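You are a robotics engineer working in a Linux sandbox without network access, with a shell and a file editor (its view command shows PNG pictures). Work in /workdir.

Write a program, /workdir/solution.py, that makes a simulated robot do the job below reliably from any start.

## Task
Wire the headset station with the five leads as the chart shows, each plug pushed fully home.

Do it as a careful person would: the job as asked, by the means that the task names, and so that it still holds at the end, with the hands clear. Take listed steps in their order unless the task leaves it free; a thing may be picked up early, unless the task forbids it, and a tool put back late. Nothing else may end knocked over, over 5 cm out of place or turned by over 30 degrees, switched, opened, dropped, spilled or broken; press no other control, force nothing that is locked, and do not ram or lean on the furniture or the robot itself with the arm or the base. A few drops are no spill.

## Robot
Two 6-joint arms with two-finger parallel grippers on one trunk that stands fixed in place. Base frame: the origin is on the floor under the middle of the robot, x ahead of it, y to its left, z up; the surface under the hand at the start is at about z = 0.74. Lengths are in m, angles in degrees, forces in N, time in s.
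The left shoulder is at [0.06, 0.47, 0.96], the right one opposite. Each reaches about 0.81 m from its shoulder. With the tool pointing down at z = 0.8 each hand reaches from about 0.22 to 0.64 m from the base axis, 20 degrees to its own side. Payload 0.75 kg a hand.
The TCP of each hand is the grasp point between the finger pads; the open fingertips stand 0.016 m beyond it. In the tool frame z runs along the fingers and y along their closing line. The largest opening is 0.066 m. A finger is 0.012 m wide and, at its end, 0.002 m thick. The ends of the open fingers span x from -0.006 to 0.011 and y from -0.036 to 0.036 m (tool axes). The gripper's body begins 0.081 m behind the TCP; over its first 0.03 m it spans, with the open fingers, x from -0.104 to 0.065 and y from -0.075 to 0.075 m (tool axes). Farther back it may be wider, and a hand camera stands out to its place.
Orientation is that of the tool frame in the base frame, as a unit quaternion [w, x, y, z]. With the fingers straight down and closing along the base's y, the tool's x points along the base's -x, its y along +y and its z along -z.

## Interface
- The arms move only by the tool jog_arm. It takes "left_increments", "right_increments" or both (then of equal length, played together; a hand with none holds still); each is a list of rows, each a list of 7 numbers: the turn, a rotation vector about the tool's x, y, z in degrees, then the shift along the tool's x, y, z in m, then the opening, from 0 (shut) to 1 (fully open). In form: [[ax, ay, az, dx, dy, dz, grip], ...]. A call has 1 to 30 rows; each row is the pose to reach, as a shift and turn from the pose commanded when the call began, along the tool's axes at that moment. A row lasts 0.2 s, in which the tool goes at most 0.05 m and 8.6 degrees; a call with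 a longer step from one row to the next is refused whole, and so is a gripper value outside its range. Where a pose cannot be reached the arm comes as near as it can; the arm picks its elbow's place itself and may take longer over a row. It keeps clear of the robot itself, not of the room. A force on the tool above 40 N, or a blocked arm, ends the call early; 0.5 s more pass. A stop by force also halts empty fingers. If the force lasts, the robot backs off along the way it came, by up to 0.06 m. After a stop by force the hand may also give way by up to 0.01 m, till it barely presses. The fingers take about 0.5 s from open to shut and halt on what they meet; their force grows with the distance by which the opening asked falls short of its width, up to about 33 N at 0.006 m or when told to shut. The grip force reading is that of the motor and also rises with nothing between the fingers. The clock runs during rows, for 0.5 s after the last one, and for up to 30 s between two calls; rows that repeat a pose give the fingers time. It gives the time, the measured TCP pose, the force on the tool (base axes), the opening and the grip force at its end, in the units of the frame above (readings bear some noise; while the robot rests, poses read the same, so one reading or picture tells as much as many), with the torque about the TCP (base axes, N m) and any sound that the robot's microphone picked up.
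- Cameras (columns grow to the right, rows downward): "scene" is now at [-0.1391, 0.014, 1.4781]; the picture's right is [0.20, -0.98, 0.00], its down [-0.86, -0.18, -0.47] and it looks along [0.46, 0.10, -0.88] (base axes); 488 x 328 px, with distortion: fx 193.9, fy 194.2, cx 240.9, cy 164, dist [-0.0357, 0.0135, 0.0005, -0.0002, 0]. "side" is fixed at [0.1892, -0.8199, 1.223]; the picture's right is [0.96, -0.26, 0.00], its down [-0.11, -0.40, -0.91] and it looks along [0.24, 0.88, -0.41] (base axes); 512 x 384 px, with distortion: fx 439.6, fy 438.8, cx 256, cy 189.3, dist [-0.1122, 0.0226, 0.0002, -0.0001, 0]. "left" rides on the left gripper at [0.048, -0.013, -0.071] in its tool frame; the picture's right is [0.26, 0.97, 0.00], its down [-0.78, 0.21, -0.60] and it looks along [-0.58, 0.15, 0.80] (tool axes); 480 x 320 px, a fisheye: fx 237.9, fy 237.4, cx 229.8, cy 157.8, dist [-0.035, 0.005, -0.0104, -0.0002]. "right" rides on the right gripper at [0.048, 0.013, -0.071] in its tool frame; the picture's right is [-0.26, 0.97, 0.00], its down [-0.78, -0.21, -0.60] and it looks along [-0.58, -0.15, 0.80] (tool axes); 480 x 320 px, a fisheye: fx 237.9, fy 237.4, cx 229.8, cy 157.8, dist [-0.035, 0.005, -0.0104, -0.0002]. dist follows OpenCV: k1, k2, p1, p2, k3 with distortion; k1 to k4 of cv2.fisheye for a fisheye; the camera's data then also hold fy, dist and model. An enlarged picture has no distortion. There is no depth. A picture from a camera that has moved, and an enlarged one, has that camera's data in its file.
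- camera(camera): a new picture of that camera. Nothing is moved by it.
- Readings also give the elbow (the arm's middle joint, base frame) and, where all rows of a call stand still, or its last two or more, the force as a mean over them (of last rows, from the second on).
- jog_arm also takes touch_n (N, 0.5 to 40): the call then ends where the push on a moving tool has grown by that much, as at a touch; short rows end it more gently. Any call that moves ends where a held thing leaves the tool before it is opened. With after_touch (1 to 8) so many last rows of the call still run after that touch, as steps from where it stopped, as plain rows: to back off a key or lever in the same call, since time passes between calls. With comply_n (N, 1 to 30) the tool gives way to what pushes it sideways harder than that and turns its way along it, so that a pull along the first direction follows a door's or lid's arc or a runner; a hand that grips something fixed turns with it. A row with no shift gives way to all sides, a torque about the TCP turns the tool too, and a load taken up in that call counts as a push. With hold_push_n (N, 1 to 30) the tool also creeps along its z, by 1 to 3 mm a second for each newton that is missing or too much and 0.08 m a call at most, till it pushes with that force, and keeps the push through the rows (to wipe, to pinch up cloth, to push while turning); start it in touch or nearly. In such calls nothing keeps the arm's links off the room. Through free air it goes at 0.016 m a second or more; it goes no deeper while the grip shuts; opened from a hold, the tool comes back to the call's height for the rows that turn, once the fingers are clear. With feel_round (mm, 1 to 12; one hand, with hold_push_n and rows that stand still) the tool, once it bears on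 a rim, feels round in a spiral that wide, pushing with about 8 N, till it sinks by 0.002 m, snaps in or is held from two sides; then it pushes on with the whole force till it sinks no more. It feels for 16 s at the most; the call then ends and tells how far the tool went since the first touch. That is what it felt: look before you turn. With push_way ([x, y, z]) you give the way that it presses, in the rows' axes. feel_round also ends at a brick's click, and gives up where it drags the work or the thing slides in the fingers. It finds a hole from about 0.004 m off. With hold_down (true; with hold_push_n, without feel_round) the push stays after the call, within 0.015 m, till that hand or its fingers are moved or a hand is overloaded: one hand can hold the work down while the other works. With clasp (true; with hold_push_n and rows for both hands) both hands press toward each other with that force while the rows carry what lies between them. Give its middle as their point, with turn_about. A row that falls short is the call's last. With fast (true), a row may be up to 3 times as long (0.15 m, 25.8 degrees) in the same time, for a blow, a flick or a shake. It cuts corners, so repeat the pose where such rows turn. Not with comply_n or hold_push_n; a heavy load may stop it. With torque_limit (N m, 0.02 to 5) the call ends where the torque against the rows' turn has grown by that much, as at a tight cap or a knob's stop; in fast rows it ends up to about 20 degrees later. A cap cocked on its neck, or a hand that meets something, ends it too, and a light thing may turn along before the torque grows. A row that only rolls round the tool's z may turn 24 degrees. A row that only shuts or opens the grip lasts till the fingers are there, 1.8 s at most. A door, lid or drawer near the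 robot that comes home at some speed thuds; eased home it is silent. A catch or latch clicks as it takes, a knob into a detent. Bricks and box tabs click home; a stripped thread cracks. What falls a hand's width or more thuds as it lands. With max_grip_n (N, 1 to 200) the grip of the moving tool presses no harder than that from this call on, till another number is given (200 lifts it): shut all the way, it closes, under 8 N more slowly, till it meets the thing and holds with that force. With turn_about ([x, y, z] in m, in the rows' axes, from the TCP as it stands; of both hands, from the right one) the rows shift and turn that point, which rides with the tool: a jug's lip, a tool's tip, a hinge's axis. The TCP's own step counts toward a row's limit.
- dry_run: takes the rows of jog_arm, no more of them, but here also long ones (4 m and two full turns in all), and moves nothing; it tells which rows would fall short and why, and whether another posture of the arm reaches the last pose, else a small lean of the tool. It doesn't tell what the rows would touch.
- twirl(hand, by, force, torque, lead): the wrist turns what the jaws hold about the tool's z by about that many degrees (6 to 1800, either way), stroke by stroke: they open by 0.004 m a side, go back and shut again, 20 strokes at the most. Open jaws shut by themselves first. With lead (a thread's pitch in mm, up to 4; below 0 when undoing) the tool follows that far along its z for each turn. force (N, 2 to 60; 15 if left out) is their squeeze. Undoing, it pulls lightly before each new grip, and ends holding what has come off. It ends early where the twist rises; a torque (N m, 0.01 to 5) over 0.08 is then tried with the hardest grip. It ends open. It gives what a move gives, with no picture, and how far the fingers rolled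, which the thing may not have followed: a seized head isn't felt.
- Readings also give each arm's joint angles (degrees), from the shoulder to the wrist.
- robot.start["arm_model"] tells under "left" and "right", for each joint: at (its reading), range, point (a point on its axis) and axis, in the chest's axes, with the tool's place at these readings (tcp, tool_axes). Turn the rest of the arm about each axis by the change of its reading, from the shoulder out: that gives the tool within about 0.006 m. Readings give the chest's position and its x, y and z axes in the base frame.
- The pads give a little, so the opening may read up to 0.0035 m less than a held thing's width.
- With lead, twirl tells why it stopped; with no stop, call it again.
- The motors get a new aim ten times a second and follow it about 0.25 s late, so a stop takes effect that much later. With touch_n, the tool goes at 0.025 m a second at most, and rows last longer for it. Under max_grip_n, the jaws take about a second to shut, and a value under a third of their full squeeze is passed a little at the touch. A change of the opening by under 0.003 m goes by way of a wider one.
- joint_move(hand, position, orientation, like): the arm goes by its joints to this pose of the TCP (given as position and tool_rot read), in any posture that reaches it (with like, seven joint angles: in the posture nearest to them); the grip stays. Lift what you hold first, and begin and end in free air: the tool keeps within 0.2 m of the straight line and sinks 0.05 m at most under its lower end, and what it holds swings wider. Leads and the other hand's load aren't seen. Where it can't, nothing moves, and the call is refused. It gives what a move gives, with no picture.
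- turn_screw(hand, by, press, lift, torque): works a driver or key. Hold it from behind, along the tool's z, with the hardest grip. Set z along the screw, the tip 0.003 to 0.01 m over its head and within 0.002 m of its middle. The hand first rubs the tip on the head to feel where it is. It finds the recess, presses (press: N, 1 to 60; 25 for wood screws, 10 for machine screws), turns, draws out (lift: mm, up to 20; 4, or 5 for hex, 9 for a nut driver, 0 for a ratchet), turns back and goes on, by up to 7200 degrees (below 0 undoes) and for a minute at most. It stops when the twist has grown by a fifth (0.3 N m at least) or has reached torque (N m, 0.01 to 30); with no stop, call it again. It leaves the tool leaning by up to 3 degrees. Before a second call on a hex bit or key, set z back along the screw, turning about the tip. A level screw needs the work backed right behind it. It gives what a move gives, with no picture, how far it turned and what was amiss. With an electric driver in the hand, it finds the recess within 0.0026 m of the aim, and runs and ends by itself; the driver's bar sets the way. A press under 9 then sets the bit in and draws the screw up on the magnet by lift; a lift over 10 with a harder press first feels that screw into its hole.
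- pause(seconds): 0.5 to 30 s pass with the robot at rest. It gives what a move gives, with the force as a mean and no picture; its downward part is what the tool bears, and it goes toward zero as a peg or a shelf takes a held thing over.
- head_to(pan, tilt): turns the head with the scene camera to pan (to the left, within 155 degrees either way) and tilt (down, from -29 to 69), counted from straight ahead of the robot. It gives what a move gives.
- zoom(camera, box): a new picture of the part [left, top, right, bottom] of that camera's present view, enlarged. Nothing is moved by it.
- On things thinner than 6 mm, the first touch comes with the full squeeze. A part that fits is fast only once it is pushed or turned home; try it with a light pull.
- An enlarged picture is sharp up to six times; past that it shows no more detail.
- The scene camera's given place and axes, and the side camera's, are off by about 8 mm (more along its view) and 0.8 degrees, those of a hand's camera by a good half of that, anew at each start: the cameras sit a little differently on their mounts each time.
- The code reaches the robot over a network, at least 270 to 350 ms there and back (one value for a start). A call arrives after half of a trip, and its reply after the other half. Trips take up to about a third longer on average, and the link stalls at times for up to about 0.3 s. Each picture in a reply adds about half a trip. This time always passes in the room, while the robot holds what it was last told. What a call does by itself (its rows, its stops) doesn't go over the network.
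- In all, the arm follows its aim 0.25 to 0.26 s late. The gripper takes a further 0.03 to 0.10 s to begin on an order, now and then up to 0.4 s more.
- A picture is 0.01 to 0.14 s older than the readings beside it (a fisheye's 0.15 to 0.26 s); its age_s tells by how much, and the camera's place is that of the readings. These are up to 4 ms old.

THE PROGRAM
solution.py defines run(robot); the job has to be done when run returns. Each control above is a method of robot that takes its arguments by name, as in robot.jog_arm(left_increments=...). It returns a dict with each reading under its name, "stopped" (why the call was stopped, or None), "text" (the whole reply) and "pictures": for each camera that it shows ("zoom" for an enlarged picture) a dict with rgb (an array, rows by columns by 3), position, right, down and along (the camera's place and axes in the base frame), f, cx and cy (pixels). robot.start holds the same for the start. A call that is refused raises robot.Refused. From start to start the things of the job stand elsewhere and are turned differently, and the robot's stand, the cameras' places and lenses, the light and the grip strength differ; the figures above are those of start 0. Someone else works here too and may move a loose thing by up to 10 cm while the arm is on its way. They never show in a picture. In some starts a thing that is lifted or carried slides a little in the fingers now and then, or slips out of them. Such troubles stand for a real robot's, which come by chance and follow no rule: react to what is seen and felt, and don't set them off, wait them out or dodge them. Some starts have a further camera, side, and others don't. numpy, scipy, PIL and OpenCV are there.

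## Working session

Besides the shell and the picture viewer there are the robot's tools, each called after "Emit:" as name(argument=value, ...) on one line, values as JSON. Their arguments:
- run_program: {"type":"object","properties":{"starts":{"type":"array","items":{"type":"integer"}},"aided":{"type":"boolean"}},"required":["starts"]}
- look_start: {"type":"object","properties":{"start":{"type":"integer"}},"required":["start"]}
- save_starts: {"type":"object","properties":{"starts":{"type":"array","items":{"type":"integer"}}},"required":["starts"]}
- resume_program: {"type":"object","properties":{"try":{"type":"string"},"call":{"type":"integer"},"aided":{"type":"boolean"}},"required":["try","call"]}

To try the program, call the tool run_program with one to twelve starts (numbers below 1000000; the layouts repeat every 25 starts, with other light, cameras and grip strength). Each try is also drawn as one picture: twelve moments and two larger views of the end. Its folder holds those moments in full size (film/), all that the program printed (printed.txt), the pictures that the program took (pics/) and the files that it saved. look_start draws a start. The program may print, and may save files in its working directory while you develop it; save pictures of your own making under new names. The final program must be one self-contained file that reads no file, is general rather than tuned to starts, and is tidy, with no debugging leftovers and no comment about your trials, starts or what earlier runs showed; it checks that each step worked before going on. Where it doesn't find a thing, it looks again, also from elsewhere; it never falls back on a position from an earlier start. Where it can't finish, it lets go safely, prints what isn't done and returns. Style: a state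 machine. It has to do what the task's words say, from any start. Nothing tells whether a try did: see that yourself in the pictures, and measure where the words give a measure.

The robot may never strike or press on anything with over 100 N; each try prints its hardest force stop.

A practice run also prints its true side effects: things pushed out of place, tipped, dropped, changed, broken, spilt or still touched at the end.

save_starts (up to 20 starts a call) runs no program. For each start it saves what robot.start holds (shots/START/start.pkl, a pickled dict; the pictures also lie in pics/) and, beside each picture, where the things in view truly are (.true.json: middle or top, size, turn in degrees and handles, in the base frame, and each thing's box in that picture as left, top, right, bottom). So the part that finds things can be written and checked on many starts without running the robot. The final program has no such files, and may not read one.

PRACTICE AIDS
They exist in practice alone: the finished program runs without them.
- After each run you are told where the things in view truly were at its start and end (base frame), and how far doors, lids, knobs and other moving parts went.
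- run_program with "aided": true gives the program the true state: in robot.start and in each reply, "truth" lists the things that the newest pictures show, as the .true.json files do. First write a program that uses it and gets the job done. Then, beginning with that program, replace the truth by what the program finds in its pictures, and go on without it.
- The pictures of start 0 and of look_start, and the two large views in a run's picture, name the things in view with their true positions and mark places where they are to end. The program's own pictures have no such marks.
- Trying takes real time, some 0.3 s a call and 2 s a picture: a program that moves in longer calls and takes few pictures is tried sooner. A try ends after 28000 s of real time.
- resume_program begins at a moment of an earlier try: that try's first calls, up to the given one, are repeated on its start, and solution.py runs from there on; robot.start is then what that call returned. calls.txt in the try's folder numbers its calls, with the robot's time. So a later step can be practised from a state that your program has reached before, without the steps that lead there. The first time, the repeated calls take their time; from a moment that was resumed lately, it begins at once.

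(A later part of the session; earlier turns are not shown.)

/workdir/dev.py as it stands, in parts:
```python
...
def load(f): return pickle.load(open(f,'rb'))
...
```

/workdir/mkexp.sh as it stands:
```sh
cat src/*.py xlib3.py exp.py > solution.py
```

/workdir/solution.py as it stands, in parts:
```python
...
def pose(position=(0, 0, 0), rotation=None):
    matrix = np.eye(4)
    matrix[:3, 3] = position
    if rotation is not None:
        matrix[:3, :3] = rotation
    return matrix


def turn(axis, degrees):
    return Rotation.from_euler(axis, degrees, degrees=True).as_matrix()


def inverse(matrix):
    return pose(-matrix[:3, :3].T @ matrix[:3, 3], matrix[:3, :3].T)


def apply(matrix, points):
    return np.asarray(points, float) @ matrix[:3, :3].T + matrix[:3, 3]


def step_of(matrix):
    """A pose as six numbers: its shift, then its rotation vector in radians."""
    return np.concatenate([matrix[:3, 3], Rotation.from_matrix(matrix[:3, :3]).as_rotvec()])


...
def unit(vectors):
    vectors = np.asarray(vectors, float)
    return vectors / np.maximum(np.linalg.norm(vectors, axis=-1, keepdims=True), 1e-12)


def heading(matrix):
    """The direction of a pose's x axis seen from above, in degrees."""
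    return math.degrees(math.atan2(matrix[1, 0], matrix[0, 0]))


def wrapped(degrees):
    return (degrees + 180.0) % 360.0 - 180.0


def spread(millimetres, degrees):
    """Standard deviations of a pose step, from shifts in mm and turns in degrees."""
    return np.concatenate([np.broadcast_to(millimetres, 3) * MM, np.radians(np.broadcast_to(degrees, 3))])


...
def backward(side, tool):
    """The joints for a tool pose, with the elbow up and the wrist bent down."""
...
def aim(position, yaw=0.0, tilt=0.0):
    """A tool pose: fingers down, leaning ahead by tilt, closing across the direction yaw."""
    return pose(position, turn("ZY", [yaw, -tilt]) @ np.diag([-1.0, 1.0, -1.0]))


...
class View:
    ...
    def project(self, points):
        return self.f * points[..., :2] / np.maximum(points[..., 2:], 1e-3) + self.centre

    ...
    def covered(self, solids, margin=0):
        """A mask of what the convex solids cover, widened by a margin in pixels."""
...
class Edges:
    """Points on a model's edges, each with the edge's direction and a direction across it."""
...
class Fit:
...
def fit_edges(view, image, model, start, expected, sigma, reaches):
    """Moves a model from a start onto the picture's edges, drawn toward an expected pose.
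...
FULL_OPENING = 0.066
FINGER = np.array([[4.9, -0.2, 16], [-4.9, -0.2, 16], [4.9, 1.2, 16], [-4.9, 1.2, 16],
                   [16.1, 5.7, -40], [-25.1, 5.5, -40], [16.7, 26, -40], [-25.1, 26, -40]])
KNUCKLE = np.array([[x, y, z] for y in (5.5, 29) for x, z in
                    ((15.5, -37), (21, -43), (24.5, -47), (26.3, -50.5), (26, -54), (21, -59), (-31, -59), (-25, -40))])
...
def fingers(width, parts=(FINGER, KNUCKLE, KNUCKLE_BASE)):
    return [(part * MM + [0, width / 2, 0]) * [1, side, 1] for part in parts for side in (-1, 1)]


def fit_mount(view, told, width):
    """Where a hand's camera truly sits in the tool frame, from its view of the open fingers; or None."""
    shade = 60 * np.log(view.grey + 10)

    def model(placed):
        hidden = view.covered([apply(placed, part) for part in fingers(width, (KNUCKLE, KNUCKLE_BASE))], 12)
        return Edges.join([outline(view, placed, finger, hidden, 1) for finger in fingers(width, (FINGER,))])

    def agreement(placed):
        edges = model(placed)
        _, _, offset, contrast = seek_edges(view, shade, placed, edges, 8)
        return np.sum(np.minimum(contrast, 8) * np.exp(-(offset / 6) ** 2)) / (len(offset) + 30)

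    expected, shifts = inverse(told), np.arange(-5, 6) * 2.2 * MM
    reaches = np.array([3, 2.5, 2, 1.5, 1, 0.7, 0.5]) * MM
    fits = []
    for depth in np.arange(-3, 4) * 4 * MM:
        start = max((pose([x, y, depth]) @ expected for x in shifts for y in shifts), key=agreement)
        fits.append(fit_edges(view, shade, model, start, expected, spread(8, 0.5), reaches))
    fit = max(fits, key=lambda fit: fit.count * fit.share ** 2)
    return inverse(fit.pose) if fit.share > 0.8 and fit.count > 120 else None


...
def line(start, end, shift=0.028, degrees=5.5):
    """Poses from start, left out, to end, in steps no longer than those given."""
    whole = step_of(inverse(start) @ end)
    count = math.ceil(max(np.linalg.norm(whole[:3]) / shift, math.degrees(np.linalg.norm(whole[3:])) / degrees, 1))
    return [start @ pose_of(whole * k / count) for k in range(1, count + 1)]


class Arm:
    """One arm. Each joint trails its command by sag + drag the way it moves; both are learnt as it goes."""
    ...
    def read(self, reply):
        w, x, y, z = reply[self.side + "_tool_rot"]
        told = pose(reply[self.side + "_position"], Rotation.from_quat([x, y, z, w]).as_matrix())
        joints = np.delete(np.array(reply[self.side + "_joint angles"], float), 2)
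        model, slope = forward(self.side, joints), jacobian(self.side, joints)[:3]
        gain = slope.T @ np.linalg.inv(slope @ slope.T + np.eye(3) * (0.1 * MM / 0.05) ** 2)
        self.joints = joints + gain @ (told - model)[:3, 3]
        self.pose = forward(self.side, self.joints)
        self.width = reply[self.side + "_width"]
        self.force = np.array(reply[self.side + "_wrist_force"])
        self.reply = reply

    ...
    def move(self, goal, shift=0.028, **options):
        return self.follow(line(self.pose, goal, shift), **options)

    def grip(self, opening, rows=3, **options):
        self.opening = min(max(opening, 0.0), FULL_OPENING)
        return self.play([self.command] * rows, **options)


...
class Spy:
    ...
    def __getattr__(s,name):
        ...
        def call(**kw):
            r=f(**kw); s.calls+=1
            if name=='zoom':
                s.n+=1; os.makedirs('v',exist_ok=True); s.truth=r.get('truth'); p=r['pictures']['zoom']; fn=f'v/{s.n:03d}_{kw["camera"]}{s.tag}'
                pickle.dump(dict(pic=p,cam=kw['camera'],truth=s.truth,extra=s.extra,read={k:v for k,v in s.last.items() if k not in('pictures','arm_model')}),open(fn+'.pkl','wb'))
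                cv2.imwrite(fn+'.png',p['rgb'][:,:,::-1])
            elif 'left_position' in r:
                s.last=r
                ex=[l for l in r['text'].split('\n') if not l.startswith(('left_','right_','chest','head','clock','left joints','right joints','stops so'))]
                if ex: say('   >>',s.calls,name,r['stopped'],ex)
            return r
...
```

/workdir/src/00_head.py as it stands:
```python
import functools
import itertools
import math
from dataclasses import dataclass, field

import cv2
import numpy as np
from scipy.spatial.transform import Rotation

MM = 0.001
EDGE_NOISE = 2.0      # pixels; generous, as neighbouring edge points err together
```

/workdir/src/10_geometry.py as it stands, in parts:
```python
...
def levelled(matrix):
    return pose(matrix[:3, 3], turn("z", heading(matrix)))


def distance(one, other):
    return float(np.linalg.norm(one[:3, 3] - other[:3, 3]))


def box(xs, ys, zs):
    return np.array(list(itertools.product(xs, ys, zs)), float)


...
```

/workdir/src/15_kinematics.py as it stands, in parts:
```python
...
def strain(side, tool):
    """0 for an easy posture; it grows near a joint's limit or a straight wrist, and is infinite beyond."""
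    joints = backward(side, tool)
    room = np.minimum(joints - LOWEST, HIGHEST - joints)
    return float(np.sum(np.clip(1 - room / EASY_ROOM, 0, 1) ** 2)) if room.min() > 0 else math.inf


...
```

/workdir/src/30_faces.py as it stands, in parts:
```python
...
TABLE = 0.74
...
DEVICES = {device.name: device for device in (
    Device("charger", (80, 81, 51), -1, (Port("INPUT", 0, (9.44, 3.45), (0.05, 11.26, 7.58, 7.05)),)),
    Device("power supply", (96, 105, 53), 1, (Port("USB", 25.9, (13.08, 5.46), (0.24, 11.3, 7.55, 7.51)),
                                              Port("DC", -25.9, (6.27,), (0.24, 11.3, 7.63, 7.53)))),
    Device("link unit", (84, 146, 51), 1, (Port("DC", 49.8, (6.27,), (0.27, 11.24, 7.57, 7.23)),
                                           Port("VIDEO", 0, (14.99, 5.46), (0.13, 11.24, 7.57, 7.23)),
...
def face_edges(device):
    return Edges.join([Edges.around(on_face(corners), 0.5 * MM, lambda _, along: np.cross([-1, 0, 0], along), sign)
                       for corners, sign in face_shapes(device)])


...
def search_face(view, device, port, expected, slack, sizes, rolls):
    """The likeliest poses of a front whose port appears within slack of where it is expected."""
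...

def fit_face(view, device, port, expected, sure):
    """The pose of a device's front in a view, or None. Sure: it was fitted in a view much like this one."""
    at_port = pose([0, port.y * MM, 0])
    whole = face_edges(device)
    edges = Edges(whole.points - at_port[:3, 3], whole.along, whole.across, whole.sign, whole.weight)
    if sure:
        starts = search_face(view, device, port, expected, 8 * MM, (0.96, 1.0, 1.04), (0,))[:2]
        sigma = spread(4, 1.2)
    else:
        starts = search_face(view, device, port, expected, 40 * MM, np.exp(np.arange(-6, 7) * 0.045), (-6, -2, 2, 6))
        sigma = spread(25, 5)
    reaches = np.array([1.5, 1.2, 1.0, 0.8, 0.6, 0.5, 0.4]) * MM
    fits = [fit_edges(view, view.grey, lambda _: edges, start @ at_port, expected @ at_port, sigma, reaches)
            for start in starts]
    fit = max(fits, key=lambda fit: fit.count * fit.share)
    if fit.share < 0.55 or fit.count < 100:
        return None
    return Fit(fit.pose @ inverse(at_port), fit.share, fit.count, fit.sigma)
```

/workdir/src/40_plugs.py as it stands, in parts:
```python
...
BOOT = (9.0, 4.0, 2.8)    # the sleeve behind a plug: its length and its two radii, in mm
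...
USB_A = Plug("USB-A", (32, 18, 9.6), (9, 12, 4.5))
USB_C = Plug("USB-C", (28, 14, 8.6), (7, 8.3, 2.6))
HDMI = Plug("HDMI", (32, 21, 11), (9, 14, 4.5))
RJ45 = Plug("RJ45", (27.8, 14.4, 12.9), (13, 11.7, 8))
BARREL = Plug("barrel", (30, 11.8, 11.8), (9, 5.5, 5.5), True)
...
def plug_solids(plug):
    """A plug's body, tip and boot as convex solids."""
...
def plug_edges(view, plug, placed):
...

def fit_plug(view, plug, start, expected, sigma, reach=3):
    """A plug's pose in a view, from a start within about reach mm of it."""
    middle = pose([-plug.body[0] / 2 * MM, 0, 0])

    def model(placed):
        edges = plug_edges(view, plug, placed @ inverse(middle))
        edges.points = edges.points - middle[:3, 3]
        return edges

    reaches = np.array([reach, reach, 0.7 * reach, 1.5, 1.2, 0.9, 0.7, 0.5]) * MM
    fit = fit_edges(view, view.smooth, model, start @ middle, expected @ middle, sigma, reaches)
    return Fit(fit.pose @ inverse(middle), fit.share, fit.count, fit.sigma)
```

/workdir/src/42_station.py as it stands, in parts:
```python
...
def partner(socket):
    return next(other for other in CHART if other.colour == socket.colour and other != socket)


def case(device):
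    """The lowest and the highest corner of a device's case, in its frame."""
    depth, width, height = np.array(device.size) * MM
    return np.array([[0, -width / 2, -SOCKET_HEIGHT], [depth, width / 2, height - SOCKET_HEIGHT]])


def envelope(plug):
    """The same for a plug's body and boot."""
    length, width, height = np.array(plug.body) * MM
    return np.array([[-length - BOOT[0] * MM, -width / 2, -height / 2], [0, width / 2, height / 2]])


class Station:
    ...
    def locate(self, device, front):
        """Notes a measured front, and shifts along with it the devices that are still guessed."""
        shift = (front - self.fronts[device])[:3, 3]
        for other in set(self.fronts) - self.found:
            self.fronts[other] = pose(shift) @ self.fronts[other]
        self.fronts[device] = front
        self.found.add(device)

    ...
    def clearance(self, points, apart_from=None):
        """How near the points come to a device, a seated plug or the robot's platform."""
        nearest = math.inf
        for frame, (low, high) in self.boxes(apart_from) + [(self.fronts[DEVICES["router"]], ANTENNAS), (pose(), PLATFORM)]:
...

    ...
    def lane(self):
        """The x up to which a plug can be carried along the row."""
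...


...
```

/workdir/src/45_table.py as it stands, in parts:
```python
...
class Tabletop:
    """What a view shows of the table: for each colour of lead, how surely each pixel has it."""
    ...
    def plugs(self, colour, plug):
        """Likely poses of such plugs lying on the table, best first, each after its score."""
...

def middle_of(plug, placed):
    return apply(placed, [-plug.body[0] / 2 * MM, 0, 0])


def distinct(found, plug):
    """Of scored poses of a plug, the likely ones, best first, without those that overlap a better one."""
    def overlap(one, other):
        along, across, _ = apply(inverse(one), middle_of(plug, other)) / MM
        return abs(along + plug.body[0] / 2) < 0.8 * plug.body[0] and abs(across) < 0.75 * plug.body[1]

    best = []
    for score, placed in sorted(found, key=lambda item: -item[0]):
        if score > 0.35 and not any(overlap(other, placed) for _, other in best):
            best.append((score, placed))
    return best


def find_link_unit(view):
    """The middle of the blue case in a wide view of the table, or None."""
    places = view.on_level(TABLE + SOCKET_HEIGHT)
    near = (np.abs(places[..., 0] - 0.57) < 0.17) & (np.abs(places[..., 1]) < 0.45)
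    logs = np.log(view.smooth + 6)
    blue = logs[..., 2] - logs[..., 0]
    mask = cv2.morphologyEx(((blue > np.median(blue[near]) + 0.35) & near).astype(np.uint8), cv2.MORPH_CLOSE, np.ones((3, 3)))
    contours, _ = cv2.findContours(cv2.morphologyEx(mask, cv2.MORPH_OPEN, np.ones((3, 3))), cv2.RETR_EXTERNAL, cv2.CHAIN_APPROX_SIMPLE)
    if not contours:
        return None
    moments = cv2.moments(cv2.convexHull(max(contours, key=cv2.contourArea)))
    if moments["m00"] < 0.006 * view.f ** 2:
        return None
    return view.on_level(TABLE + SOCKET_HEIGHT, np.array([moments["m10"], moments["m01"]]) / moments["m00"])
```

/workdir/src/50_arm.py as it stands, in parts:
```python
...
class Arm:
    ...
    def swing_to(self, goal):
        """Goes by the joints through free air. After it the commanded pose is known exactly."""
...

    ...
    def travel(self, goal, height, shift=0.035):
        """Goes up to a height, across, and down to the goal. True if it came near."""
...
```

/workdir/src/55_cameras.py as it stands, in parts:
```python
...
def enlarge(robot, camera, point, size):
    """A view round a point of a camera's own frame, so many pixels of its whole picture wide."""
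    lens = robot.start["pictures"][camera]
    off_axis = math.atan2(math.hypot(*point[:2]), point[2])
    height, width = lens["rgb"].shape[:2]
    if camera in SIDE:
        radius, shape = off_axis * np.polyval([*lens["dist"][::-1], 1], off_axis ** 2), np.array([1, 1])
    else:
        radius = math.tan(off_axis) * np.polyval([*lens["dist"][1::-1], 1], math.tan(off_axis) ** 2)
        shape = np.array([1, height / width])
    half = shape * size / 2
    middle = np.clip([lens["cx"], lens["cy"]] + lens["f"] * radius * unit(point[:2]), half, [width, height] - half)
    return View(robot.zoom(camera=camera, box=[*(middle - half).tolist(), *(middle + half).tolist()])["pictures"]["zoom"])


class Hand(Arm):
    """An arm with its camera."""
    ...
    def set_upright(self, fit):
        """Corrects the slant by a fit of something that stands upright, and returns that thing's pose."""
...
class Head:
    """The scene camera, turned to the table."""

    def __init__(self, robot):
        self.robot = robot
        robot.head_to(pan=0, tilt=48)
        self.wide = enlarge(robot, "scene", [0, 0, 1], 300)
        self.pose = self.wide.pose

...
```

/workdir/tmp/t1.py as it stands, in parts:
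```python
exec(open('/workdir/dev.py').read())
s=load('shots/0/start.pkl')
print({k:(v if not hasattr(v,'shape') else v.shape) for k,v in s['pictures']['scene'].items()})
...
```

```bash
cd /workdir; cat > src/60_plan.py <<'EOF'
# ---------------------------------------------------------------------------------------------
# Planning: which hand takes a plug, how it holds it, and where it brings it
# ---------------------------------------------------------------------------------------------

TILTS = range(-24, 43, 3)
OVERSHOOT = 4 * MM        # how far beyond home a plug is commanded; the soft arm turns it into some 20 N
LEAD_SPAN = 0.27          # a plug is put down no farther than this from its seated other end


@dataclass(frozen=True)
class Hold:
    side: str
    tilt: float           # degrees by which the fingers lean toward the plug's tip
    back: float           # where they cross the plug, as a share of its body from the front

    def tool(self, plug):
        """The tool in the plug's frame, the fingertips just clear of what the plug lies on."""
        tilt = math.radians(self.tilt)
        height = 5 * abs(math.sin(tilt)) + 0.7 - plug.body[2] / 2
        fingertips = np.array([-self.back * plug.body[0] - height * math.tan(tilt), 0, height]) * MM
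        return aim(fingertips, 0, self.tilt) @ pose([0, 0, -0.016])


@functools.cache
def hand_points(opening):
    """Points on the surface of a hand that is open by so many mm, in the tool frame."""
    shares = np.linspace(0, 1, 9)[:, None, None]
    finger = (FINGER[:4] * (1 - shares) + FINGER[4:] * shares).reshape(-1, 3)
    body = box(np.linspace(-104, 65, 7), np.linspace(-75, 75, 7), (-81, -111)) * MM
    return np.vstack([*fingers(opening * MM, (finger, KNUCKLE)), body, box((35, 62), (-25, 25), [-68]) * MM])


def pose_cost(station, side, tool, opening, apart_from=None):
    """How awkward a tool pose is, for the arm and for what stands near; infinite if it won't do."""
    cost = strain(side, tool)
    if cost == math.inf:
        return cost
    room = station.clearance(apply(tool, hand_points(opening)), apart_from)
    return cost + max(1 - room / (8 * MM), 0) ** 2 if room > 1 * MM else math.inf


def hold_cost(station, socket, hold, placed):
    return pose_cost(station, hold.side, placed @ hold.tool(socket.plug), socket.plug.body[1] + 10, socket)


def holds():
    """All ways to hold a plug, each after a small cost for how far it is from the best."""
    return [(((tilt - 21) / 45) ** 2 + abs(back - 0.55), Hold(side, tilt, back))
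            for side in SIDE for tilt in TILTS for back in (0.55, 0.72)]


def seating_costs(station, socket):
    """The holds with which a plug can be pushed into a socket, and their costs."""
    pushed = pose([OVERSHOOT, 0, 0])
    costs = {hold: cost + hold_cost(station, socket, hold, station.home(socket) @ pose([1 * MM, 0, 0]))
             + strain(hold.side, station.home(socket) @ pushed @ hold.tool(socket.plug)) / 4
             for cost, hold in holds() if hold.tilt > 0}
    return {hold: cost for hold, cost in costs.items() if cost < math.inf}


@dataclass
class Plan:
    cost: float
    hold: Hold
    spot: np.ndarray      # where the plug is put down on the way; None if it goes to its socket


def direct_plans(station, socket, lying, seating):
    plans = [Plan(cost + hold_cost(station, socket, hold, lying), hold, None) for hold, cost in seating.items()]
    return [plan for plan in plans if plan.cost < math.inf]


def relay_plans(station, socket, lying, seating, tables):
    """Plans that put the plug down on a clear spot from which a hand can bring it to its socket."""
    plug, home = socket.plug, station.home(socket)
    picks = [(cost + hold_cost(station, socket, hold, lying), hold) for cost, hold in holds()]
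    picks = [(cost, hold) for cost, hold in picks if cost < math.inf]
    room = box(np.arange(-56, 15, 3), np.arange(-21, 22, 3), [0]) * MM
    plans = []
    for x, y in itertools.product(np.arange(0.36, station.lane() - 0.02, 0.02), np.arange(-0.42, 0.5, 0.02)):
        spot = pose([x, y, TABLE + plug.body[2] / 2 * MM])
        if partner(socket) in station.filled and distance(spot, station.home(partner(socket))) > LEAD_SPAN:
            continue
        onward = min([cost + strain(hold.side, spot @ hold.tool(plug)) for hold, cost in seating.items()
                      if hold.tilt % 2 == 0] + [6.0])
        there, hold = min(((cost + strain(hold.side, spot @ hold.tool(plug)), hold) for cost, hold in picks),
                          key=lambda item: item[0], default=(math.inf, None))
        if there < math.inf and hold_cost(station, socket, hold, spot) < math.inf:
            clutter = max(table.clutter(apply(spot, room)) for table in tables)
            way = distance(lying, spot) + distance(spot, home)
            plans.append(Plan(there + onward + 4 * clutter + way, hold, spot))
    return plans


def finger_gaps(table, plug, lying, hold):
    """For the right and the left finger: the gap to the plug at which it meets least, and how much it meets."""
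    half, length = plug.body[1] / 2, -hold.back * plug.body[0]
    result = []
    for side in (-1, 1):
        def met(gap):
            swept = box(length + np.arange(-8, 7, 1.5), side * (half + np.arange(1.2, gap + 3.1, 0.6)), [0])
            return table.clutter(apply(lying, swept * MM))

        result.append(min((met(gap) * (gap + 2) / 6 + 0.02 * (5 - gap), gap) for gap in (1.8, 3, 5))[::-1])
    return result


EOF
cat > src/70_wiring.py <<'EOF'
# ---------------------------------------------------------------------------------------------
# The job, as a state machine: each state returns the next one
# ---------------------------------------------------------------------------------------------

ORDER = ("yellow", "black", "white", "red", "blue")
CRUISE = 0.86             # height of an empty hand's TCP on its way
CARRY = 0.812             # the same with a plug
PATIENCE = 8              # setbacks before a socket is given up


def up(millimetres):
    return pose([0, 0, millimetres * MM])


def ahead(millimetres):
    return pose([millimetres * MM, 0, 0])


def parking(side):
    return aim([0.25, 0.45 * SIDE[side], 1.0], 0, 10)


class Wiring:
    def __init__(self, robot):
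        self.robot = robot
        self.hands = {side: Hand(robot, side) for side in SIDE}
        self.head = self.station = None
        self.tables = []                          # the head's latest views of the table
        self.setbacks = Counter()                 # for each socket
        self.relays = Counter()                   # for each socket: how often its plug was put down on the way
        self.empty_places = []                    # (plug, place) where a hand has looked in vain
        self.checked = set()                      # sockets seen to be right since the last plug was moved
        self.socket = self.plan = self.lying = None
        self.held = None                          # the pose of the plug in the tool frame
        self.sighted = None                       # which hand has last measured which socket
        self.pushes = 0                           # with the plug now held

    def run(self):
        state = self.calibrate
        while state is not None:
            state = state()

    # ----- helpers

    @property
    def hand(self):
        return self.hands[self.plan.hold.side]

    def park(self, *sides):
        for side in sides:
            hand = self.hands[side]
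            if distance(hand.pose, parking(side)) > 0.03:
                hand.travel(parking(side), CRUISE, 0.045)

    def use(self, side):
        """One hand, with the other out of its way."""
        self.park(*(other for other in SIDE if other != side))
        return self.hands[side]

    def setback(self, what):
        self.setbacks[self.socket] += 1
        print(f"{self.socket}: {what}")

    def open_sockets(self):
        return [socket for socket in CHART if socket not in self.station.filled and socket.device in self.station.found
                and self.setbacks[socket] < PATIENCE]

    def viewpoint(self, target, sides=tuple(SIDE)):
        """The easiest hand and tool pose for a look at a front from above and before it."""
        options = [(side, aim(target[:3, 3] + [-back, 0, 0.065], 0, tilt), abs(tilt - 24) / 60 + 8 * (back - 0.03))
                   for side in sides for tilt in range(12, 41, 4) for back in (0.03, 0.05)]
        return min(options, key=lambda option: option[2] + pose_cost(self.station, *option[:2], 66))[:2]

    def see_front(self, hand, device, port, sure, size, masked=()):
        """Looks at a port and measures the front it is in. Returns the view and the fit, None if there is none."""
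        front = self.station.fronts[device]
        view = hand.look(apply(front, [0, port.y * MM, 0.004]), size)
        seated = [self.station.home(socket) for socket in self.station.filled if socket.device == device]
        fingers_only = view.hidden
        view.hidden = fingers_only | view.covered([apply(inverse(view.pose) @ home, box(*envelope(HDMI).T))
                                                   for home in [*seated, *masked]], view.f / 60)
        fit = fit_face(view, device, port, inverse(view.pose) @ front, sure)
        view.hidden = fingers_only
        if fit is not None:
            at_port = pose([0, port.y * MM, 0])
            measured = levelled(hand.set_upright(fit) @ at_port)
            if device in self.station.found:
                trust = 1 / (1 + (fit.sigma[5] / math.radians(0.7)) ** 2)
                measured = pose(measured[:3, 3], turn("z", heading(front) + trust * (heading(measured) - heading(front))))
            self.station.locate(device, measured @ inverse(at_port))
            view.pose = hand.pose @ hand.mount
        return view, fit

    def see_lying(self, size, within):
        """Looks for the plug near where it is thought to lie. Returns what the view shows of the table, or None."""
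        plug, hand = self.socket.plug, self.hand
        view = hand.look(middle_of(plug, self.lying), size)
        table = Tabletop(view, self.station, 0.2)
        found = [(score - 5 * miss, placed) for score, placed in table.plugs(self.socket.colour, plug)
                 if (miss := np.linalg.norm(middle_of(plug, placed) - middle_of(plug, self.lying))) < within]
        for _, placed in sorted(found, key=lambda item: -item[0])[:3]:
            fit = fit_lying(view, plug, placed)
            if fit is not None:
                self.lying = fit
                return table
        return None

    def see_held(self):
        """Measures the plug in the fingers and, where it shows between them, the socket. False if the plug is gone."""
        plug, hand, socket = self.socket.plug, self.hand, self.socket
        if abs(hand.width - plug.body[1] * MM) > 3 * MM:
            return False
        view = hand.look(apply(hand.pose @ self.held, [-0.004, 0, 0]), 170)
        fit = fit_held(view, plug, inverse(hand.mount), self.held)
        if fit is not None:
            self.held = hand.mount @ fit.pose
        view.hidden |= view.covered([apply(inverse(hand.mount) @ self.held, solid) for solid in plug_solids(plug)], view.f / 120)
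        place = fit_port(view, socket.device, socket.port, inverse(view.pose) @ self.station.fronts[socket.device])
        if place is not None:
            shift = apply(view.pose, place) - self.station.home(socket)[:3, 3]
            self.station.fronts[socket.device] = pose(shift) @ self.station.fronts[socket.device]
        return True

    def make_plan(self, socket, lying, keep=None):
        """The best plan for a plug that lies there, or None. A plan to keep wins where it is nearly as good."""
        def rank(plan):
            kept = keep is not None and (plan.hold.side, plan.spot is None) == (keep.hold.side, keep.spot is None)
            return plan.cost + (plan.spot is not None) * (1 + self.relays[socket]) - 0.5 * kept

        seating = seating_costs(self.station, socket)
        plans = direct_plans(self.station, socket, lying, seating)
        if min(map(rank, plans), default=math.inf) > min(seating.values(), default=0) + 1 + self.relays[socket]:
            plans += relay_plans(self.station, socket, lying, seating, self.tables)
        return min(plans, key=rank) if plans and seating else None

    def let_go(self):
        """Opens the fingers a little and lifts them clear."""
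        hand = self.hand
        hand.grip(max(hand.opening, hand.width + 9 * MM))
        hand.move(up(22) @ hand.pose @ up(-12), 0.008)
        self.held = None

    # ----- states

    def calibrate(self):
        """Each hand finds out where its camera sits, from a view of its fingers against the table."""
        for side, hand in self.hands.items():
            hand.opening = FULL_OPENING
            hand.swing_to(parking(side))
            for x, y in ((0.31, 0.42), (0.36, 0.47), (0.33, 0.3)):
                hand.travel(aim([x, y * SIDE[side], 0.84], 0, -5), CRUISE)
                view = hand.look(hand.pose[:3, 3], 300)
                view.hidden[:] = 0
                mount = fit_mount(view, hand.mount, hand.width)
                if mount is not None:
                    hand.mount = mount
                    break
            self.park(side)
        return self.find_devices

    def find_devices(self):
        """The head finds the row; the hands measure each front in it."""
        for pan, tilt in ((0, 48), (0, 42), (12, 52), (-12, 52)):
            self.head = Head(self.robot, pan, tilt)
            middle = find_link_unit(self.head.wide)
            if middle is not None:
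                break
        else:
            print("The link unit is nowhere to be seen.")
            return None
        self.station = Station(middle)
        link, waiting = DEVICES["link unit"], list(DEVICES.values())
        order = [2, 1, 0, 3, 4] if middle[1] > 0 else [2, 3, 4, 1, 0]
        for device in (waiting[index] for index in order):
            port = device.ports[len(device.ports) // 2]
            for shift in ((0, 0, 0), (-0.02, 0.03, 0.01), (-0.02, -0.03, 0.01), (-0.04, 0, 0.03)):
                side, tool = self.viewpoint(pose(shift) @ self.station.fronts[device] @ pose([-0.01, port.y * MM, 0.01]))
                hand = self.use(side)
                hand.travel(tool, CRUISE)
                if self.see_front(hand, device, port, False, 250)[1] is not None:
                    break
        if link in self.station.found:
            self.head.align(middle, apply(self.station.fronts[link], case(link).mean(axis=0)))
        return self.survey

    def survey(self):
        """With both hands out of the picture, the head looks over the table."""
        if not self.open_sockets():
            return self.check_all
        self.park(*SIDE)
        y = self.station.fronts[DEVICES["link unit"]][1, 3]
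        self.tables = [Tabletop(self.head.look([0.41, y + shift, TABLE], 0.62), self.station, 0.275) for shift in (0.24, -0.24)]
        return self.choose

    def choose(self):
        """Picks the next socket and the plug for it: a lead that is begun comes first."""
        sockets = self.open_sockets()
        first = min(sockets, key=lambda socket: (self.setbacks[socket] // 3, partner(socket) not in self.station.filled,
                                                 not self.relays[socket], ORDER.index(socket.colour)))
        ends = [socket for socket in sockets if socket.colour == first.colour]
        jobs = []
        for socket, lying in self.pair_up(ends):
            plan = self.make_plan(socket, lying)
            if plan is not None:
                clutter = max(sum(met for _, met in finger_gaps(table, socket.plug, lying, plan.hold)) for table in self.tables)
                way = distance(lying, self.station.home(socket)) + distance(lying, self.station.home(partner(socket)))
                jobs.append((plan.cost + (plan.spot is not None) + clutter + 3 * way + self.setbacks[socket], socket, lying, plan))
        if not jobs:
            self.socket = first
            return self.search
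        _, self.socket, self.lying, self.plan = min(jobs, key=lambda job: job[0])
        return self.sight_socket

    def pair_up(self, ends):
        """For the open sockets of one lead, the poses of the plugs that the latest views show for them."""
        found = {}
        for plug in {socket.plug for socket in ends}:
            seen = distinct([item for table in self.tables for item in table.plugs(ends[0].colour, plug)], plug)
            found[plug] = [placed for _, placed in seen if not any(
                kind == plug and np.linalg.norm(middle_of(plug, placed) - place) < 12 * MM for kind, place in self.empty_places)]
        if len(found) == 2:
            large, small = sorted(found, key=lambda plug: -plug.body[1])
            found[small] = [placed for placed in found[small] if not any(
                np.linalg.norm(middle_of(small, placed) - middle_of(large, other)) < 9 * MM for other in found[large][:1])]
            return [(socket, found[socket.plug][0]) for socket in ends if found[socket.plug]]
        return list(zip(ends, sorted(found[ends[0].plug][:len(ends)], key=lambda placed: -placed[1, 3])))

    def search(self):
        """No plug is in sight, or none can be taken: the hands look over the table from above."""
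        self.setback("no plug to be had in the views so far")
        self.empty_places = self.empty_places if self.setbacks[self.socket] % 2 else []
        middle = self.station.fronts[DEVICES["link unit"]][1, 3]
        self.tables = []
        for y in middle + np.arange(0.39, -0.4, -0.13):
            hand = self.use("left" if y > 0 else "right")
            hand.opening = FULL_OPENING
            hand.travel(aim([0.36 + 0.03 * (self.setbacks[self.socket] % 3), y, 0.92], 0, 0), CRUISE)
            self.tables.append(Tabletop(hand.look([0.37, y, TABLE], 290), self.station, 0.2))
        return self.choose if self.open_sockets() else self.check_all

    def sight_socket(self):
        """The open hand measures the socket from the posture in which it will bring the plug."""
        socket, hold = self.socket, self.plan.hold
        hand = self.use(hold.side)
        if self.plan.spot is not None or self.sighted == (hold.side, socket):
            return self.sight_plug
        hand.opening = 0.05
        for shift in ((-0.035, 0, 0.022), (-0.05, 0, 0.04)):
            hand.travel(pose(shift) @ self.station.home(socket) @ hold.tool(socket.plug), CRUISE)
            if any(self.see_front(hand, socket.device, socket.port, sure, 200)[1] for sure in (True, False)):
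                self.sighted = (hold.side, socket)
                return self.sight_plug
        self.setback("the socket can't be made out")
        return self.survey

    def sight_plug(self):
        """From above the plug the hand measures how it lies, and the plan is made again for that."""
        plug, hand = self.socket.plug, self.hand
        hand.opening = 0.06
        hand.travel(up(70) @ levelled(self.lying) @ self.plan.hold.tool(plug), CRUISE)
        thought = middle_of(plug, self.lying)
        if self.see_lying(240, 0.12) is None:
            self.empty_places.append((plug, thought))
            self.setback("no such plug where it seemed to lie")
            return self.survey
        plan = self.make_plan(self.socket, self.lying, self.plan)
        if plan is None:
            self.setback("the plug can't be reached")
            return self.survey
        changed = (plan.hold.side, plan.spot is None) != (self.plan.hold.side, self.plan.spot is None)
        self.plan = plan
        return self.sight_socket if changed else self.grasp

    def grasp(self):
        """A last look from close above; then the fingers go down on both sides of the plug and shut."""
        plug, hand, hold = self.socket.plug, self.hand, self.plan.hold
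        hand.opening = (plug.body[1] + 22) * MM
        above = up(27) @ levelled(self.lying) @ hold.tool(plug)
        if distance(hand.pose, above) > 0.06 or np.abs(backward(hold.side, above) - hand.joints).max() > 25:
            hand.travel(above, CRUISE)
        else:
            hand.move(above, 0.012)
        table = self.see_lying(170, 0.02)
        if table is None:
            self.setback("the plug is no longer there")
            return self.survey
        (right, _), (left, _) = finger_gaps(table, plug, self.lying, hold)
        hand.opening = (plug.body[1] + right + left) * MM
        goal = self.lying @ pose([0, (left - right) / 2 * MM, 0]) @ hold.tool(plug)
        hand.follow(line(hand.pose, up(14) @ goal, 0.006) + line(up(14) @ goal, up(9) @ goal, 0.003))
        for _ in range(2):
            hand.move(goal, 0.004)
            if (hand.pose - goal)[2, 3] < 1.2 * MM:
                break
        if (hand.pose - goal)[2, 3] > 3.5 * MM:
            self.setback("the fingers don't get down beside the plug")
            self.let_go()
            return self.survey
        self.checked.clear()
        lying = inverse(hand.pose) @ self.lying
        hand.grip(0, 5)
        if abs(hand.width - (plug.body[1] - 0.9) * MM) > 1.8 * MM:
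            self.setback("the fingers have not shut on the plug's sides")
            self.let_go()
            return self.survey
        self.held = squared(lying)
        self.pushes = 0
        return self.carry

    def carry(self):
        """Draws the plug back from the devices, lifts it, and brings it before its socket or over its spot."""
        plug, hand, spot = self.socket.plug, self.hand, self.plan.spot
        in_lane = pose([min(self.station.lane() - (hand.pose @ self.held)[0, 3], 0), 0, 0]) @ hand.pose
        hand.follow(line(hand.pose, up(6) @ hand.pose, 0.003) + line(up(6) @ hand.pose, up(16) @ in_lane, 0.01), False)
        if spot is not None:
            hand.travel(up(8) @ spot @ inverse(self.held), CARRY, 0.022)
            return self.put_down
        before = self.station.home(self.socket) @ ahead(-plug.tip[0] - 22) @ inverse(self.held)
        hand.travel(up(4) @ ahead(-16) @ before, CARRY, 0.022)
        hand.move(before, 0.004)
        return self.align

    def put_down(self):
        hand = self.hand
        hand.move(up(1) @ self.plan.spot @ inverse(self.held), 0.003, False)
        self.let_go()
        self.relays[self.socket] += 1
        self.empty_places = []
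        return self.survey

    def align(self):
        """Brings the tip to just before the socket, by what the camera sees of both."""
        plug, hand = self.socket.plug, self.hand
        for look in range(5):
            if not self.see_held():
                self.setback("the plug has slipped out of the fingers")
                self.let_go()
                return self.survey
            home, tip = self.station.home(self.socket), ahead(plug.tip[0])
            miss = (inverse(home) @ hand.pose @ self.held @ tip)[:3, 3] / MM
            if look and miss[0] > -7 and np.hypot(*miss[1:]) < 0.6 + 0.15 * look:
                break
            ready = home @ ahead(-plug.tip[0] - 4) @ inverse(self.held)
            if miss[0] > -12:
                hand.move(ahead(-14) @ hand.pose, 0.005)
            run_up = ahead(-9) @ ready
            hand.follow(line(hand.pose, run_up, 0.004) + line(run_up, ready, 0.003))
        return self.push

    def push(self):
        """Enters the tip lightly; if it goes in, pushes on till the plug snaps home."""
        plug, hand, home = self.socket.plug, self.hand, self.station.home(self.socket)
        hand.heard = ""
        self.pushes += 1

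        def press(depth):
            hand.move(home @ ahead(depth) @ inverse(self.held), 0.002, False)
            return (inverse(home) @ hand.pose @ self.held)[0, 3] / MM

        entered = press(4.5 - plug.tip[0]) > 2.2 - plug.tip[0]
        for extra in (0, 2.5) if entered else ():
            press(OVERSHOOT / MM + extra)
            if "snap" in hand.heard:
                return self.release
        if self.pushes >= 5:
            return self.release if entered else self.give_back
        hand.move(home @ ahead(-plug.tip[0] - 20) @ inverse(self.held), 0.004)
        return self.align

    def give_back(self):
        """The plug doesn't go in as it is held: it is put down to be taken anew."""
        self.setback("the plug doesn't enter")
        hand, plug = self.hand, self.socket.plug
        hand.move(ahead(-45) @ hand.pose, 0.008)
        plans = [plan for plan in relay_plans(self.station, self.socket, hand.pose @ self.held,
                                              seating_costs(self.station, self.socket), self.tables)
                 if plan.hold.side == hand.side and strain(hand.side, plan.spot @ inverse(self.held)) < math.inf]
        below = levelled(hand.pose @ self.held)
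        below[2, 3] = TABLE + plug.body[2] / 2 * MM
        self.plan.spot = min(plans, key=lambda plan: plan.cost).spot if plans else ahead(-20) @ below
        self.sighted = None
        return self.carry

    def release(self):
        self.let_go()
        self.station.filled.add(self.socket)
        self.empty_places = []
        return self.inspect

    def inspect(self):
        """Looks whether the plug's body lies against the front."""
        socket = self.socket
        side, tool = self.viewpoint(self.station.home(socket) @ pose([0.005, 0, -0.008]), [self.plan.hold.side])
        hand = self.use(side)
        hand.opening = 0.06
        hand.travel(tool, CRUISE - 0.03)
        view, face = self.see_front(hand, socket.device, socket.port, True, 190)
        gap = None if face is None else seated_gap(view, socket.plug, face.pose @ pose([0, socket.port.y * MM, 0]))
        self.checked.add(socket)
        return self.survey

    def check_all(self):
        self.park(*SIDE)
        return None


EOF
cat > src/90_run.py <<'EOF'
def run(robot):
    Wiring(robot).run()
EOF
python3 - <<'EOF'
p='/workdir/src/00_head.py'; s=open(p).read()
s=s.replace('from dataclasses import dataclass, field','from collections import Counter\nfrom dataclasses import dataclass')
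open(p,'w').write(s)
p='/workdir/src/55_cameras.py'; s=open(p).read()
s=s.replace('''    def __init__(self, robot):
        self.robot = robot
        robot.head_to(pan=0, tilt=48)''','''    def __init__(self, robot, pan, tilt):
        self.robot = robot
        robot.head_to(pan=pan, tilt=tilt)''')
open(p,'w').write(s)
p='/workdir/src/30_faces.py'; s=open(p).read()
i=s.index('def fit_face(')
s=s[:i]+'''def fit_round_port(view, device, port, starts, expected, sigma):
    """The best fit of a front's drawing from several starts; its doubt is that at the port."""
    at_port, whole = pose([0, port.y * MM, 0]), face_edges(device)
    edges = Edges(whole.points - at_port[:3, 3], whole.along, whole.across, whole.sign, whole.weight)
    reaches = np.array([1.5, 1.2, 1.0, 0.8, 0.6, 0.5, 0.4]) * MM
    fits = [fit_edges(view, view.grey, lambda _: edges, start @ at_port, expected @ at_port, sigma, reaches)
            for start in starts]
    fit = max(fits, key=lambda fit: fit.count * fit.share)
    return Fit(fit.pose @ inverse(at_port), fit.share, fit.count, fit.sigma)


def fit_face(view, device, port, expected, sure):
    """The pose of a device's front in a view, or None. Sure: it was measured before."""
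    if sure:
        starts = search_face(view, device, port, expected, 14 * MM, (0.92, 0.96, 1.0, 1.04, 1.08), (0,))
    else:
        starts = search_face(view, device, port, expected, 40 * MM, np.exp(np.arange(-6, 7) * 0.045), (-6, -2, 2, 6))
    fit = fit_round_port(view, device, port, starts, expected, spread(8, 2.5) if sure else spread(25, 5))
    return fit if fit.share > 0.55 and fit.count >= 100 else None


def fit_port(view, device, port, expected):
    """The place of a socket in a view that shows only a strip of the front; or None."""
    starts = [expected, *search_face(view, device, port, expected, 4 * MM, (1.0,), (0,))]
    fit = fit_round_port(view, device, port, starts, expected, spread(1.5, 0.5))
    return apply(fit.pose, [0, port.y * MM, 0]) if fit.share > 0.65 and fit.count >= 45 else None


'''
open(p,'w').write(s)
p='/workdir/src/40_plugs.py'; s=open(p).read()
s+='''def middle_of(plug, placed):
    return apply(placed, [-plug.body[0] / 2 * MM, 0, 0])


def best_fit(fits):
    return max(fits, key=lambda fit: fit.count * fit.share ** 2)


def fit_lying(view, plug, placed):
    """The pose in the base frame of a plug that lies about there, or None if it is no such plug."""
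    seen, middle = inverse(view.pose) @ placed, middle_of(plug, inverse(view.pose) @ placed)
    starts = [pose(middle * scale) @ seen for scale in (-0.06, 0, 0.05)]
    fit = best_fit(fit_plug(view, plug, start, seen, spread(15, [2.5, 4, 15])) for start in starts)
    lying = view.pose @ fit.pose
    if fit.share < 0.6 or fit.count < 50 or not -9 * MM < (lying - placed)[2, 3] < 13 * MM:
        return None
    pitch = -math.degrees(math.asin(lying[2, 0]))
    about_middle = pose(middle_of(plug, lying), turn("zy", heading(lying), pitch if abs(pitch) > 6 else 0))
    return about_middle @ pose([plug.body[0] / 2 * MM, 0, 0])


def squared(held):
    """A plug's pose in the tool frame once the pads have centred it and turned it square."""
    along = unit(held[:3, 0] * [1, 0, 1])
    return pose(held[:3, 3] * [1, 0, 1], np.stack([along, [0, 1, 0], np.cross(along, [0, 1, 0])], axis=1))


def fit_held(view, plug, tool, held):
    """The pose in a view of a plug between the fingers, where it may have slid or swivelled; or None."""
    expected, sigma = tool @ squared(held), spread([3, 0.6, 2], [1, 6, 1])
    fit = fit_plug(view, plug, tool @ held, expected, sigma, 2)
    if fit.share < 0.85:
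        middle = pose([-plug.body[0] / 2 * MM, 0, 0])
        starts = [expected @ middle @ pose([x * MM, 0, z * MM], turn("y", pitch)) @ inverse(middle)
                  for x, z in ((0, 0), (4, 0), (-4, 0), (0, -3)) for pitch in (-12, 0, 12)]
        fit = best_fit([fit] + [fit_plug(view, plug, start, expected, 1.5 * sigma) for start in starts])
    return fit if fit.share > 0.6 and fit.count > 40 else None


def seated_gap(view, plug, home):
    """By how many mm a plug in a socket falls short of the front; None if there is no plug in it."""
    starts = [home @ pose([-gap * MM, 0, 0]) for gap in np.arange(0, plug.tip[0], 3)]
    fit = best_fit(fit_plug(view, plug, start, start, spread([5, 0.3, 0.3], 2), 2) for start in starts)
    return -(inverse(home) @ fit.pose)[0, 3] / MM if fit.share > 0.6 and fit.count > 40 else None


'''
open(p,'w').write(s)
p='/workdir/src/45_table.py'; s=open(p).read()
i=s.index('def middle_of('); j=s.index('def distinct(')
s=s[:i]+s[j:]
open(p,'w').write(s)
EOF
cat > xlib4.py <<'EOF'


# ======================= dev logging =======================
import pickle, os, time, sys
np.set_printoptions(precision=1,suppress=True,linewidth=200)
def six(T): return step_of(T)/spread(1,1)
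def say(*a):
    with open('out.txt','a') as f: print(*a,file=f)
_print=print
def print(*a,**k):
    if 'file' not in k: say('!!',*a)
    _print(*a,**k)
G={}
class Spy:
    def __init__(s,robot): s.r=robot; s.start=robot.start; s.Refused=robot.Refused; s.n=0; s.calls=0; s.truth=robot.start.get('truth'); s.last=robot.start; s.tag=''; s.fn=None
    def __getattr__(s,name):
        f=getattr(s.r,name)
        def call(**kw):
            r=f(**kw); s.calls+=1
            if name=='zoom':
                s.n+=1; os.makedirs('v',exist_ok=True); s.truth=r.get('truth'); s.fn=f'v/{s.n:03d}_{kw["camera"][0]}_{s.tag}'; s.pic=r['pictures']['zoom']
                cv2.imwrite(s.fn+'.jpg',s.pic['rgb'][:,:,::-1],[1,96]); G['over']=None
            elif 'left_position' in r: s.last=r
            ex=[l for l in r['text'].split('\n') if 'heard' in l or 'reach' in l or 'stop' in l and not l.startswith('stops so')]
            if ex or r.get('stopped'): say('   >>',s.calls,name,r.get('stopped'),ex)
            return r
        return call
def overlay(view,P,col):
    R=G['R']
    if G.get('over') is None: G['over']=np.clip(view.rgb*1.4,0,255).astype(np.uint8)[...,::-1].copy()
    for u,w in view.project(P):
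        if abs(u)<5000 and abs(w)<5000: cv2.circle(G['over'],(int(u*16),int(w*16)),8,col,-1,cv2.LINE_AA,4)
    cv2.imwrite(R.fn+'_o.jpg',G['over'],[1,92])
def keep(name,view,*args):
    v={k:x for k,x in vars(view).items() if k not in('rgb','smooth','grey','hidden')}; v['hidden']=np.packbits(view.hidden>0)
    with open(G['R'].fn+'.pkl','ab') as f: pickle.dump((name,v,[getattr(a,'name',getattr(a,'label',a)) for a in args],G['R'].truth),f)
def wrap(name,after):
    f=globals()[name]
    def g(*a,**k):
        r=f(*a,**k)
        try: after(r,*a,**k)
        except Exception as e: say('logfail',name,repr(e))
        return r
    globals()[name]=g
def _face(r,view,device,port,starts,expected,sigma):
    keep('face',view,device,port,expected,sigma); at=pose([0,port.y*MM,0])
    say('     face',G['R'].n,device.name,port.label,'%.2f'%r.share,r.count,'d',six(inverse(expected@at)@r.pose@at),'sg',r.sigma/spread(1,1),'at',six(view.pose@r.pose@at)); overlay(view,apply(r.pose,face_edges(device).points[::2]),(0,255,0))
wrap('fit_round_port',_face)
def _best(r,fits): G['best']=r
wrap('best_fit',_best)
def _pl(r,*a): G['best']=r
wrap('fit_plug',_pl)
def near_truth(plug,P):
    T=[t for t in (G['R'].truth or []) if 'plug' in t['name']]
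    if not T: return ''
    m=apply(P,[(plug.tip[0]-BOOT[0]-plug.body[0])/2*MM,0,0]); t=min(T,key=lambda t:np.linalg.norm(m-t['centre']))
    return f"true {t['name']} d{(m-t['centre'])/MM} yaw {wrapped(heading(P)-t['yaw']-90):.0f} tilt {t['tilt']}"
def _lying(r,view,plug,placed):
    f=G['best']; keep('lying',view,plug,placed); say('     lying',G['R'].n,plug.name,'%.2f'%f.share,f.count,six(view.pose@f.pose),'OK' if r is not None else 'NO',near_truth(plug,view.pose@f.pose)); overlay(view,apply(f.pose,plug_edges(view,plug,f.pose).points),(255,0,255) if r is not None else (0,0,255))
wrap('fit_lying',_lying)
def _held(r,view,plug,tool,held):
    f=G['best']; keep('held',view,plug,tool,held); say('     held',G['R'].n,plug.name,'%.2f'%f.share,f.count,'d',six(inverse(tool@held)@f.pose),'sg',f.sigma/spread(1,1),'OK' if r is not None else 'NO'); overlay(view,apply(f.pose,plug_edges(view,plug,f.pose).points),(255,0,255))
wrap('fit_held',_held)
def _gap(r,view,plug,home):
    f=G['best']; keep('gap',view,plug,home); say('     gap',G['R'].n,plug.name,'%.2f'%f.share,f.count,six(inverse(home)@f.pose),r); overlay(view,apply(f.pose,plug_edges(view,plug,f.pose).points),(255,0,255))
wrap('seated_gap',_gap)
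wrap('fit_mount',lambda r,view,told,width: say('     mount',None if r is None else (r-told)[:3,3]/MM))
wrap('finger_gaps',lambda r,t,*a: say('     gaps',np.round(r,2).tolist()) if G['R'].tag=='grasp' else None)
_follow=Arm.follow
def follow(s,path,free=True):
    d=_follow(s,path,free)
    if G['R'].tag in G.get('verbose',('grasp','align','push','put_down')): say('       move',G['R'].calls,s.side[0],'err',(s.pose-path[-1])[:3,3]/MM,six(inverse(path[-1])@s.pose)[3:],'F',np.array(G['R'].last[s.side+'_wrist_force']),'w %.1f'%(s.width/MM))
    return d
Arm.follow=follow
def snapshot(W,name):
    def strip(o): return {k:v for k,v in vars(o).items() if k not in('robot','hands','head','tables','wide')}
    def enc(x):
        if isinstance(x,Socket): return ('#S',CHART.index(x))
        if isinstance(x,Device): return ('#D',x.name)
        if isinstance(x,Plug): return ('#P',x.name)
        if isinstance(x,(Station,Plan,Hold)): return ('#O',type(x).__name__,enc(vars(x)))
        if isinstance(x,dict): return ('#d',type(x).__name__,[(enc(k),enc(v)) for k,v in x.items()])
        if isinstance(x,(list,tuple,set)): return ('#l',type(x).__name__,[enc(v) for v in x])
        return x
    os.makedirs('s',exist_ok=True)
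    pickle.dump(dict(W=enc(strip(W)),H={h:enc(strip(a)) for h,a in W.hands.items()},head=None if W.head is None else W.head.pose,calls=W.robot.calls,n=W.robot.n,state=name),open(f's/{W.robot.calls}.pkl','wb'))
def dec(x):
    if not(isinstance(x,tuple) and x and isinstance(x[0],str) and x[0][:1]=='#'): return x
    if x[0]=='#S': return CHART[x[1]]
    if x[0]=='#D': return DEVICES[x[1]]
    if x[0]=='#P': return {p.name:p for p in(USB_A,USB_C,HDMI,RJ45,BARREL)}[x[1]]
    if x[0]=='#O': o=object.__new__(globals()[x[1]]); o.__dict__.update(dec(x[2])); return o
    if x[0]=='#d': return {'dict':dict,'Counter':Counter}[x[1]]({dec(k):dec(v) for k,v in x[2]})
    return {'list':list,'tuple':tuple,'set':set}[x[1]](dec(v) for v in x[2])
def restore(R,f,cls=None):
    d=pickle.load(open(f,'rb')); s0=pickle.load(open(os.path.dirname(f)+'/start.pkl','rb')); R.start=s0
    W=(cls or Wiring)(R); W.__dict__.update(dec(d['W']))
    for h in SIDE: W.hands[h].__dict__.update(dec(d['H'][h]))
    if d['head'] is not None: W.head=Head.__new__(Head); W.head.robot=R; W.head.pose=d['head']
    R.calls=d['calls']; R.n=d['n']; return W,getattr(W,d['state'])
def traced(W,state,stop=lambda W,name:False):
    R=W.robot; t0=time.time(); os.makedirs('s',exist_ok=True); pickle.dump(R.start,open('s/start.pkl','wb'))
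    while state is not None:
        name=state.__name__; R.tag=name; snapshot(W,name)
        if stop(W,name): break
        info=''
        if name in('sight_socket','grasp'): info=f"{W.socket} {W.plan.hold} cost {W.plan.cost:.2f} spot {None if W.plan.spot is None else W.plan.spot[:2,3]/MM} lying {W.lying[:3,3]/MM} {heading(W.lying):.0f}"
        say(f'[{R.calls} t{R.last["clock"]:.0f} r{time.time()-t0:.0f}]',name,info)
        state=state()
    say('END',R.calls,R.last['clock'],time.time()-t0)
def begin(robot):
    R=G['R']=Spy(robot); return R
EOF
cat > exp.py <<'EOF'
def run(robot):
    W=Wiring(begin(robot)); traced(W,W.calibrate)
EOF
echo 'cat src/*.py xlib4.py exp.py > solution.py' > mkexp.sh; sh mkexp.sh; python3 -c "
import solution"; python3 -m pyflakes solution.py 2>&1 | head
```

```text
python3.13: No module named pyflakes
```

```bash
cd /workdir; cat > exp.py <<'EOF'
def run(robot):
    W=Wiring(begin(robot)); traced(W,W.calibrate,lambda W,n:n=='survey' and (len(W.station.filled)>=2 or sum(W.setbacks.values())>=3))
EOF
sh mkexp.sh
```

```text
(no output)
```

Emit:
run_program(starts=[6], aided=true)

```text
start 6: the program ran to its end; ended at 168 s after 77 calls; force stops 0; side effects: none; picture: runs/015_start6/film.png
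truly, at the start (base frame, m): white lead middle [0.333, 0.057, 0.743]; white plug middle [0.424, 0.105, 0.744], turned -75.0 degrees; white plug middle [0.439, 0.059, 0.745], turned -75.0 degrees; red lead middle [0.317, -0.212, 0.743]; red plug middle [0.409, -0.16, 0.746], turned -74.0 degrees; red plug middle [0.422, -0.207, 0.746], turned -74.0 degrees; black lead middle [0.339, 0.242, 0.743]; black plug middle [0.458, 0.226, 0.745], turned -110.0 degrees; black plug middle [0.441, 0.181, 0.745], turned -110.0 degrees; blue lead middle [0.331, 0.375, 0.743]; blue plug middle [0.426, 0.422, 0.745], turned -77.0 degrees; blue plug middle [0.437, 0.375, 0.745], turned -77.0 degrees; yellow lead middle [0.387, -0.121, 0.743]; yellow plug middle [0.469, -0.055, 0.746], turned -64.0 degrees; yellow plug middle [0.49, -0.098, 0.746], turned -64.0 degrees
truly, at the end (base frame, m): white lead middle [0.333, 0.057, 0.743]; white plug middle [0.424, 0.105, 0.744], turned -75.0 degrees; white plug middle [0.439, 0.059, 0.745], turned -75.0 degrees; red lead middle [0.324, -0.227, 0.743]; red plug middle [0.412, -0.174, 0.746], turned -79.0 degrees; red plug middle [0.434, -0.232, 0.746], turned -74.0 degrees; black lead middle [0.339, 0.242, 0.743]; black plug middle [0.458, 0.226, 0.745], turned -110.0 degrees; black plug middle [0.441, 0.181, 0.745], turned -110.0 degrees; blue lead middle [0.331, 0.375, 0.743]; blue plug middle [0.426, 0.422, 0.745], turned -77.0 degrees; blue plug middle [0.437, 0.375, 0.745], turned -77.0 degrees; yellow lead middle [0.441, -0.236, 0.76]; yellow plug middle [0.523, -0.163, 0.768], turned -87.0 degrees; yellow plug middle [0.523, -0.28, 0.768], turned -90.0 degrees
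```

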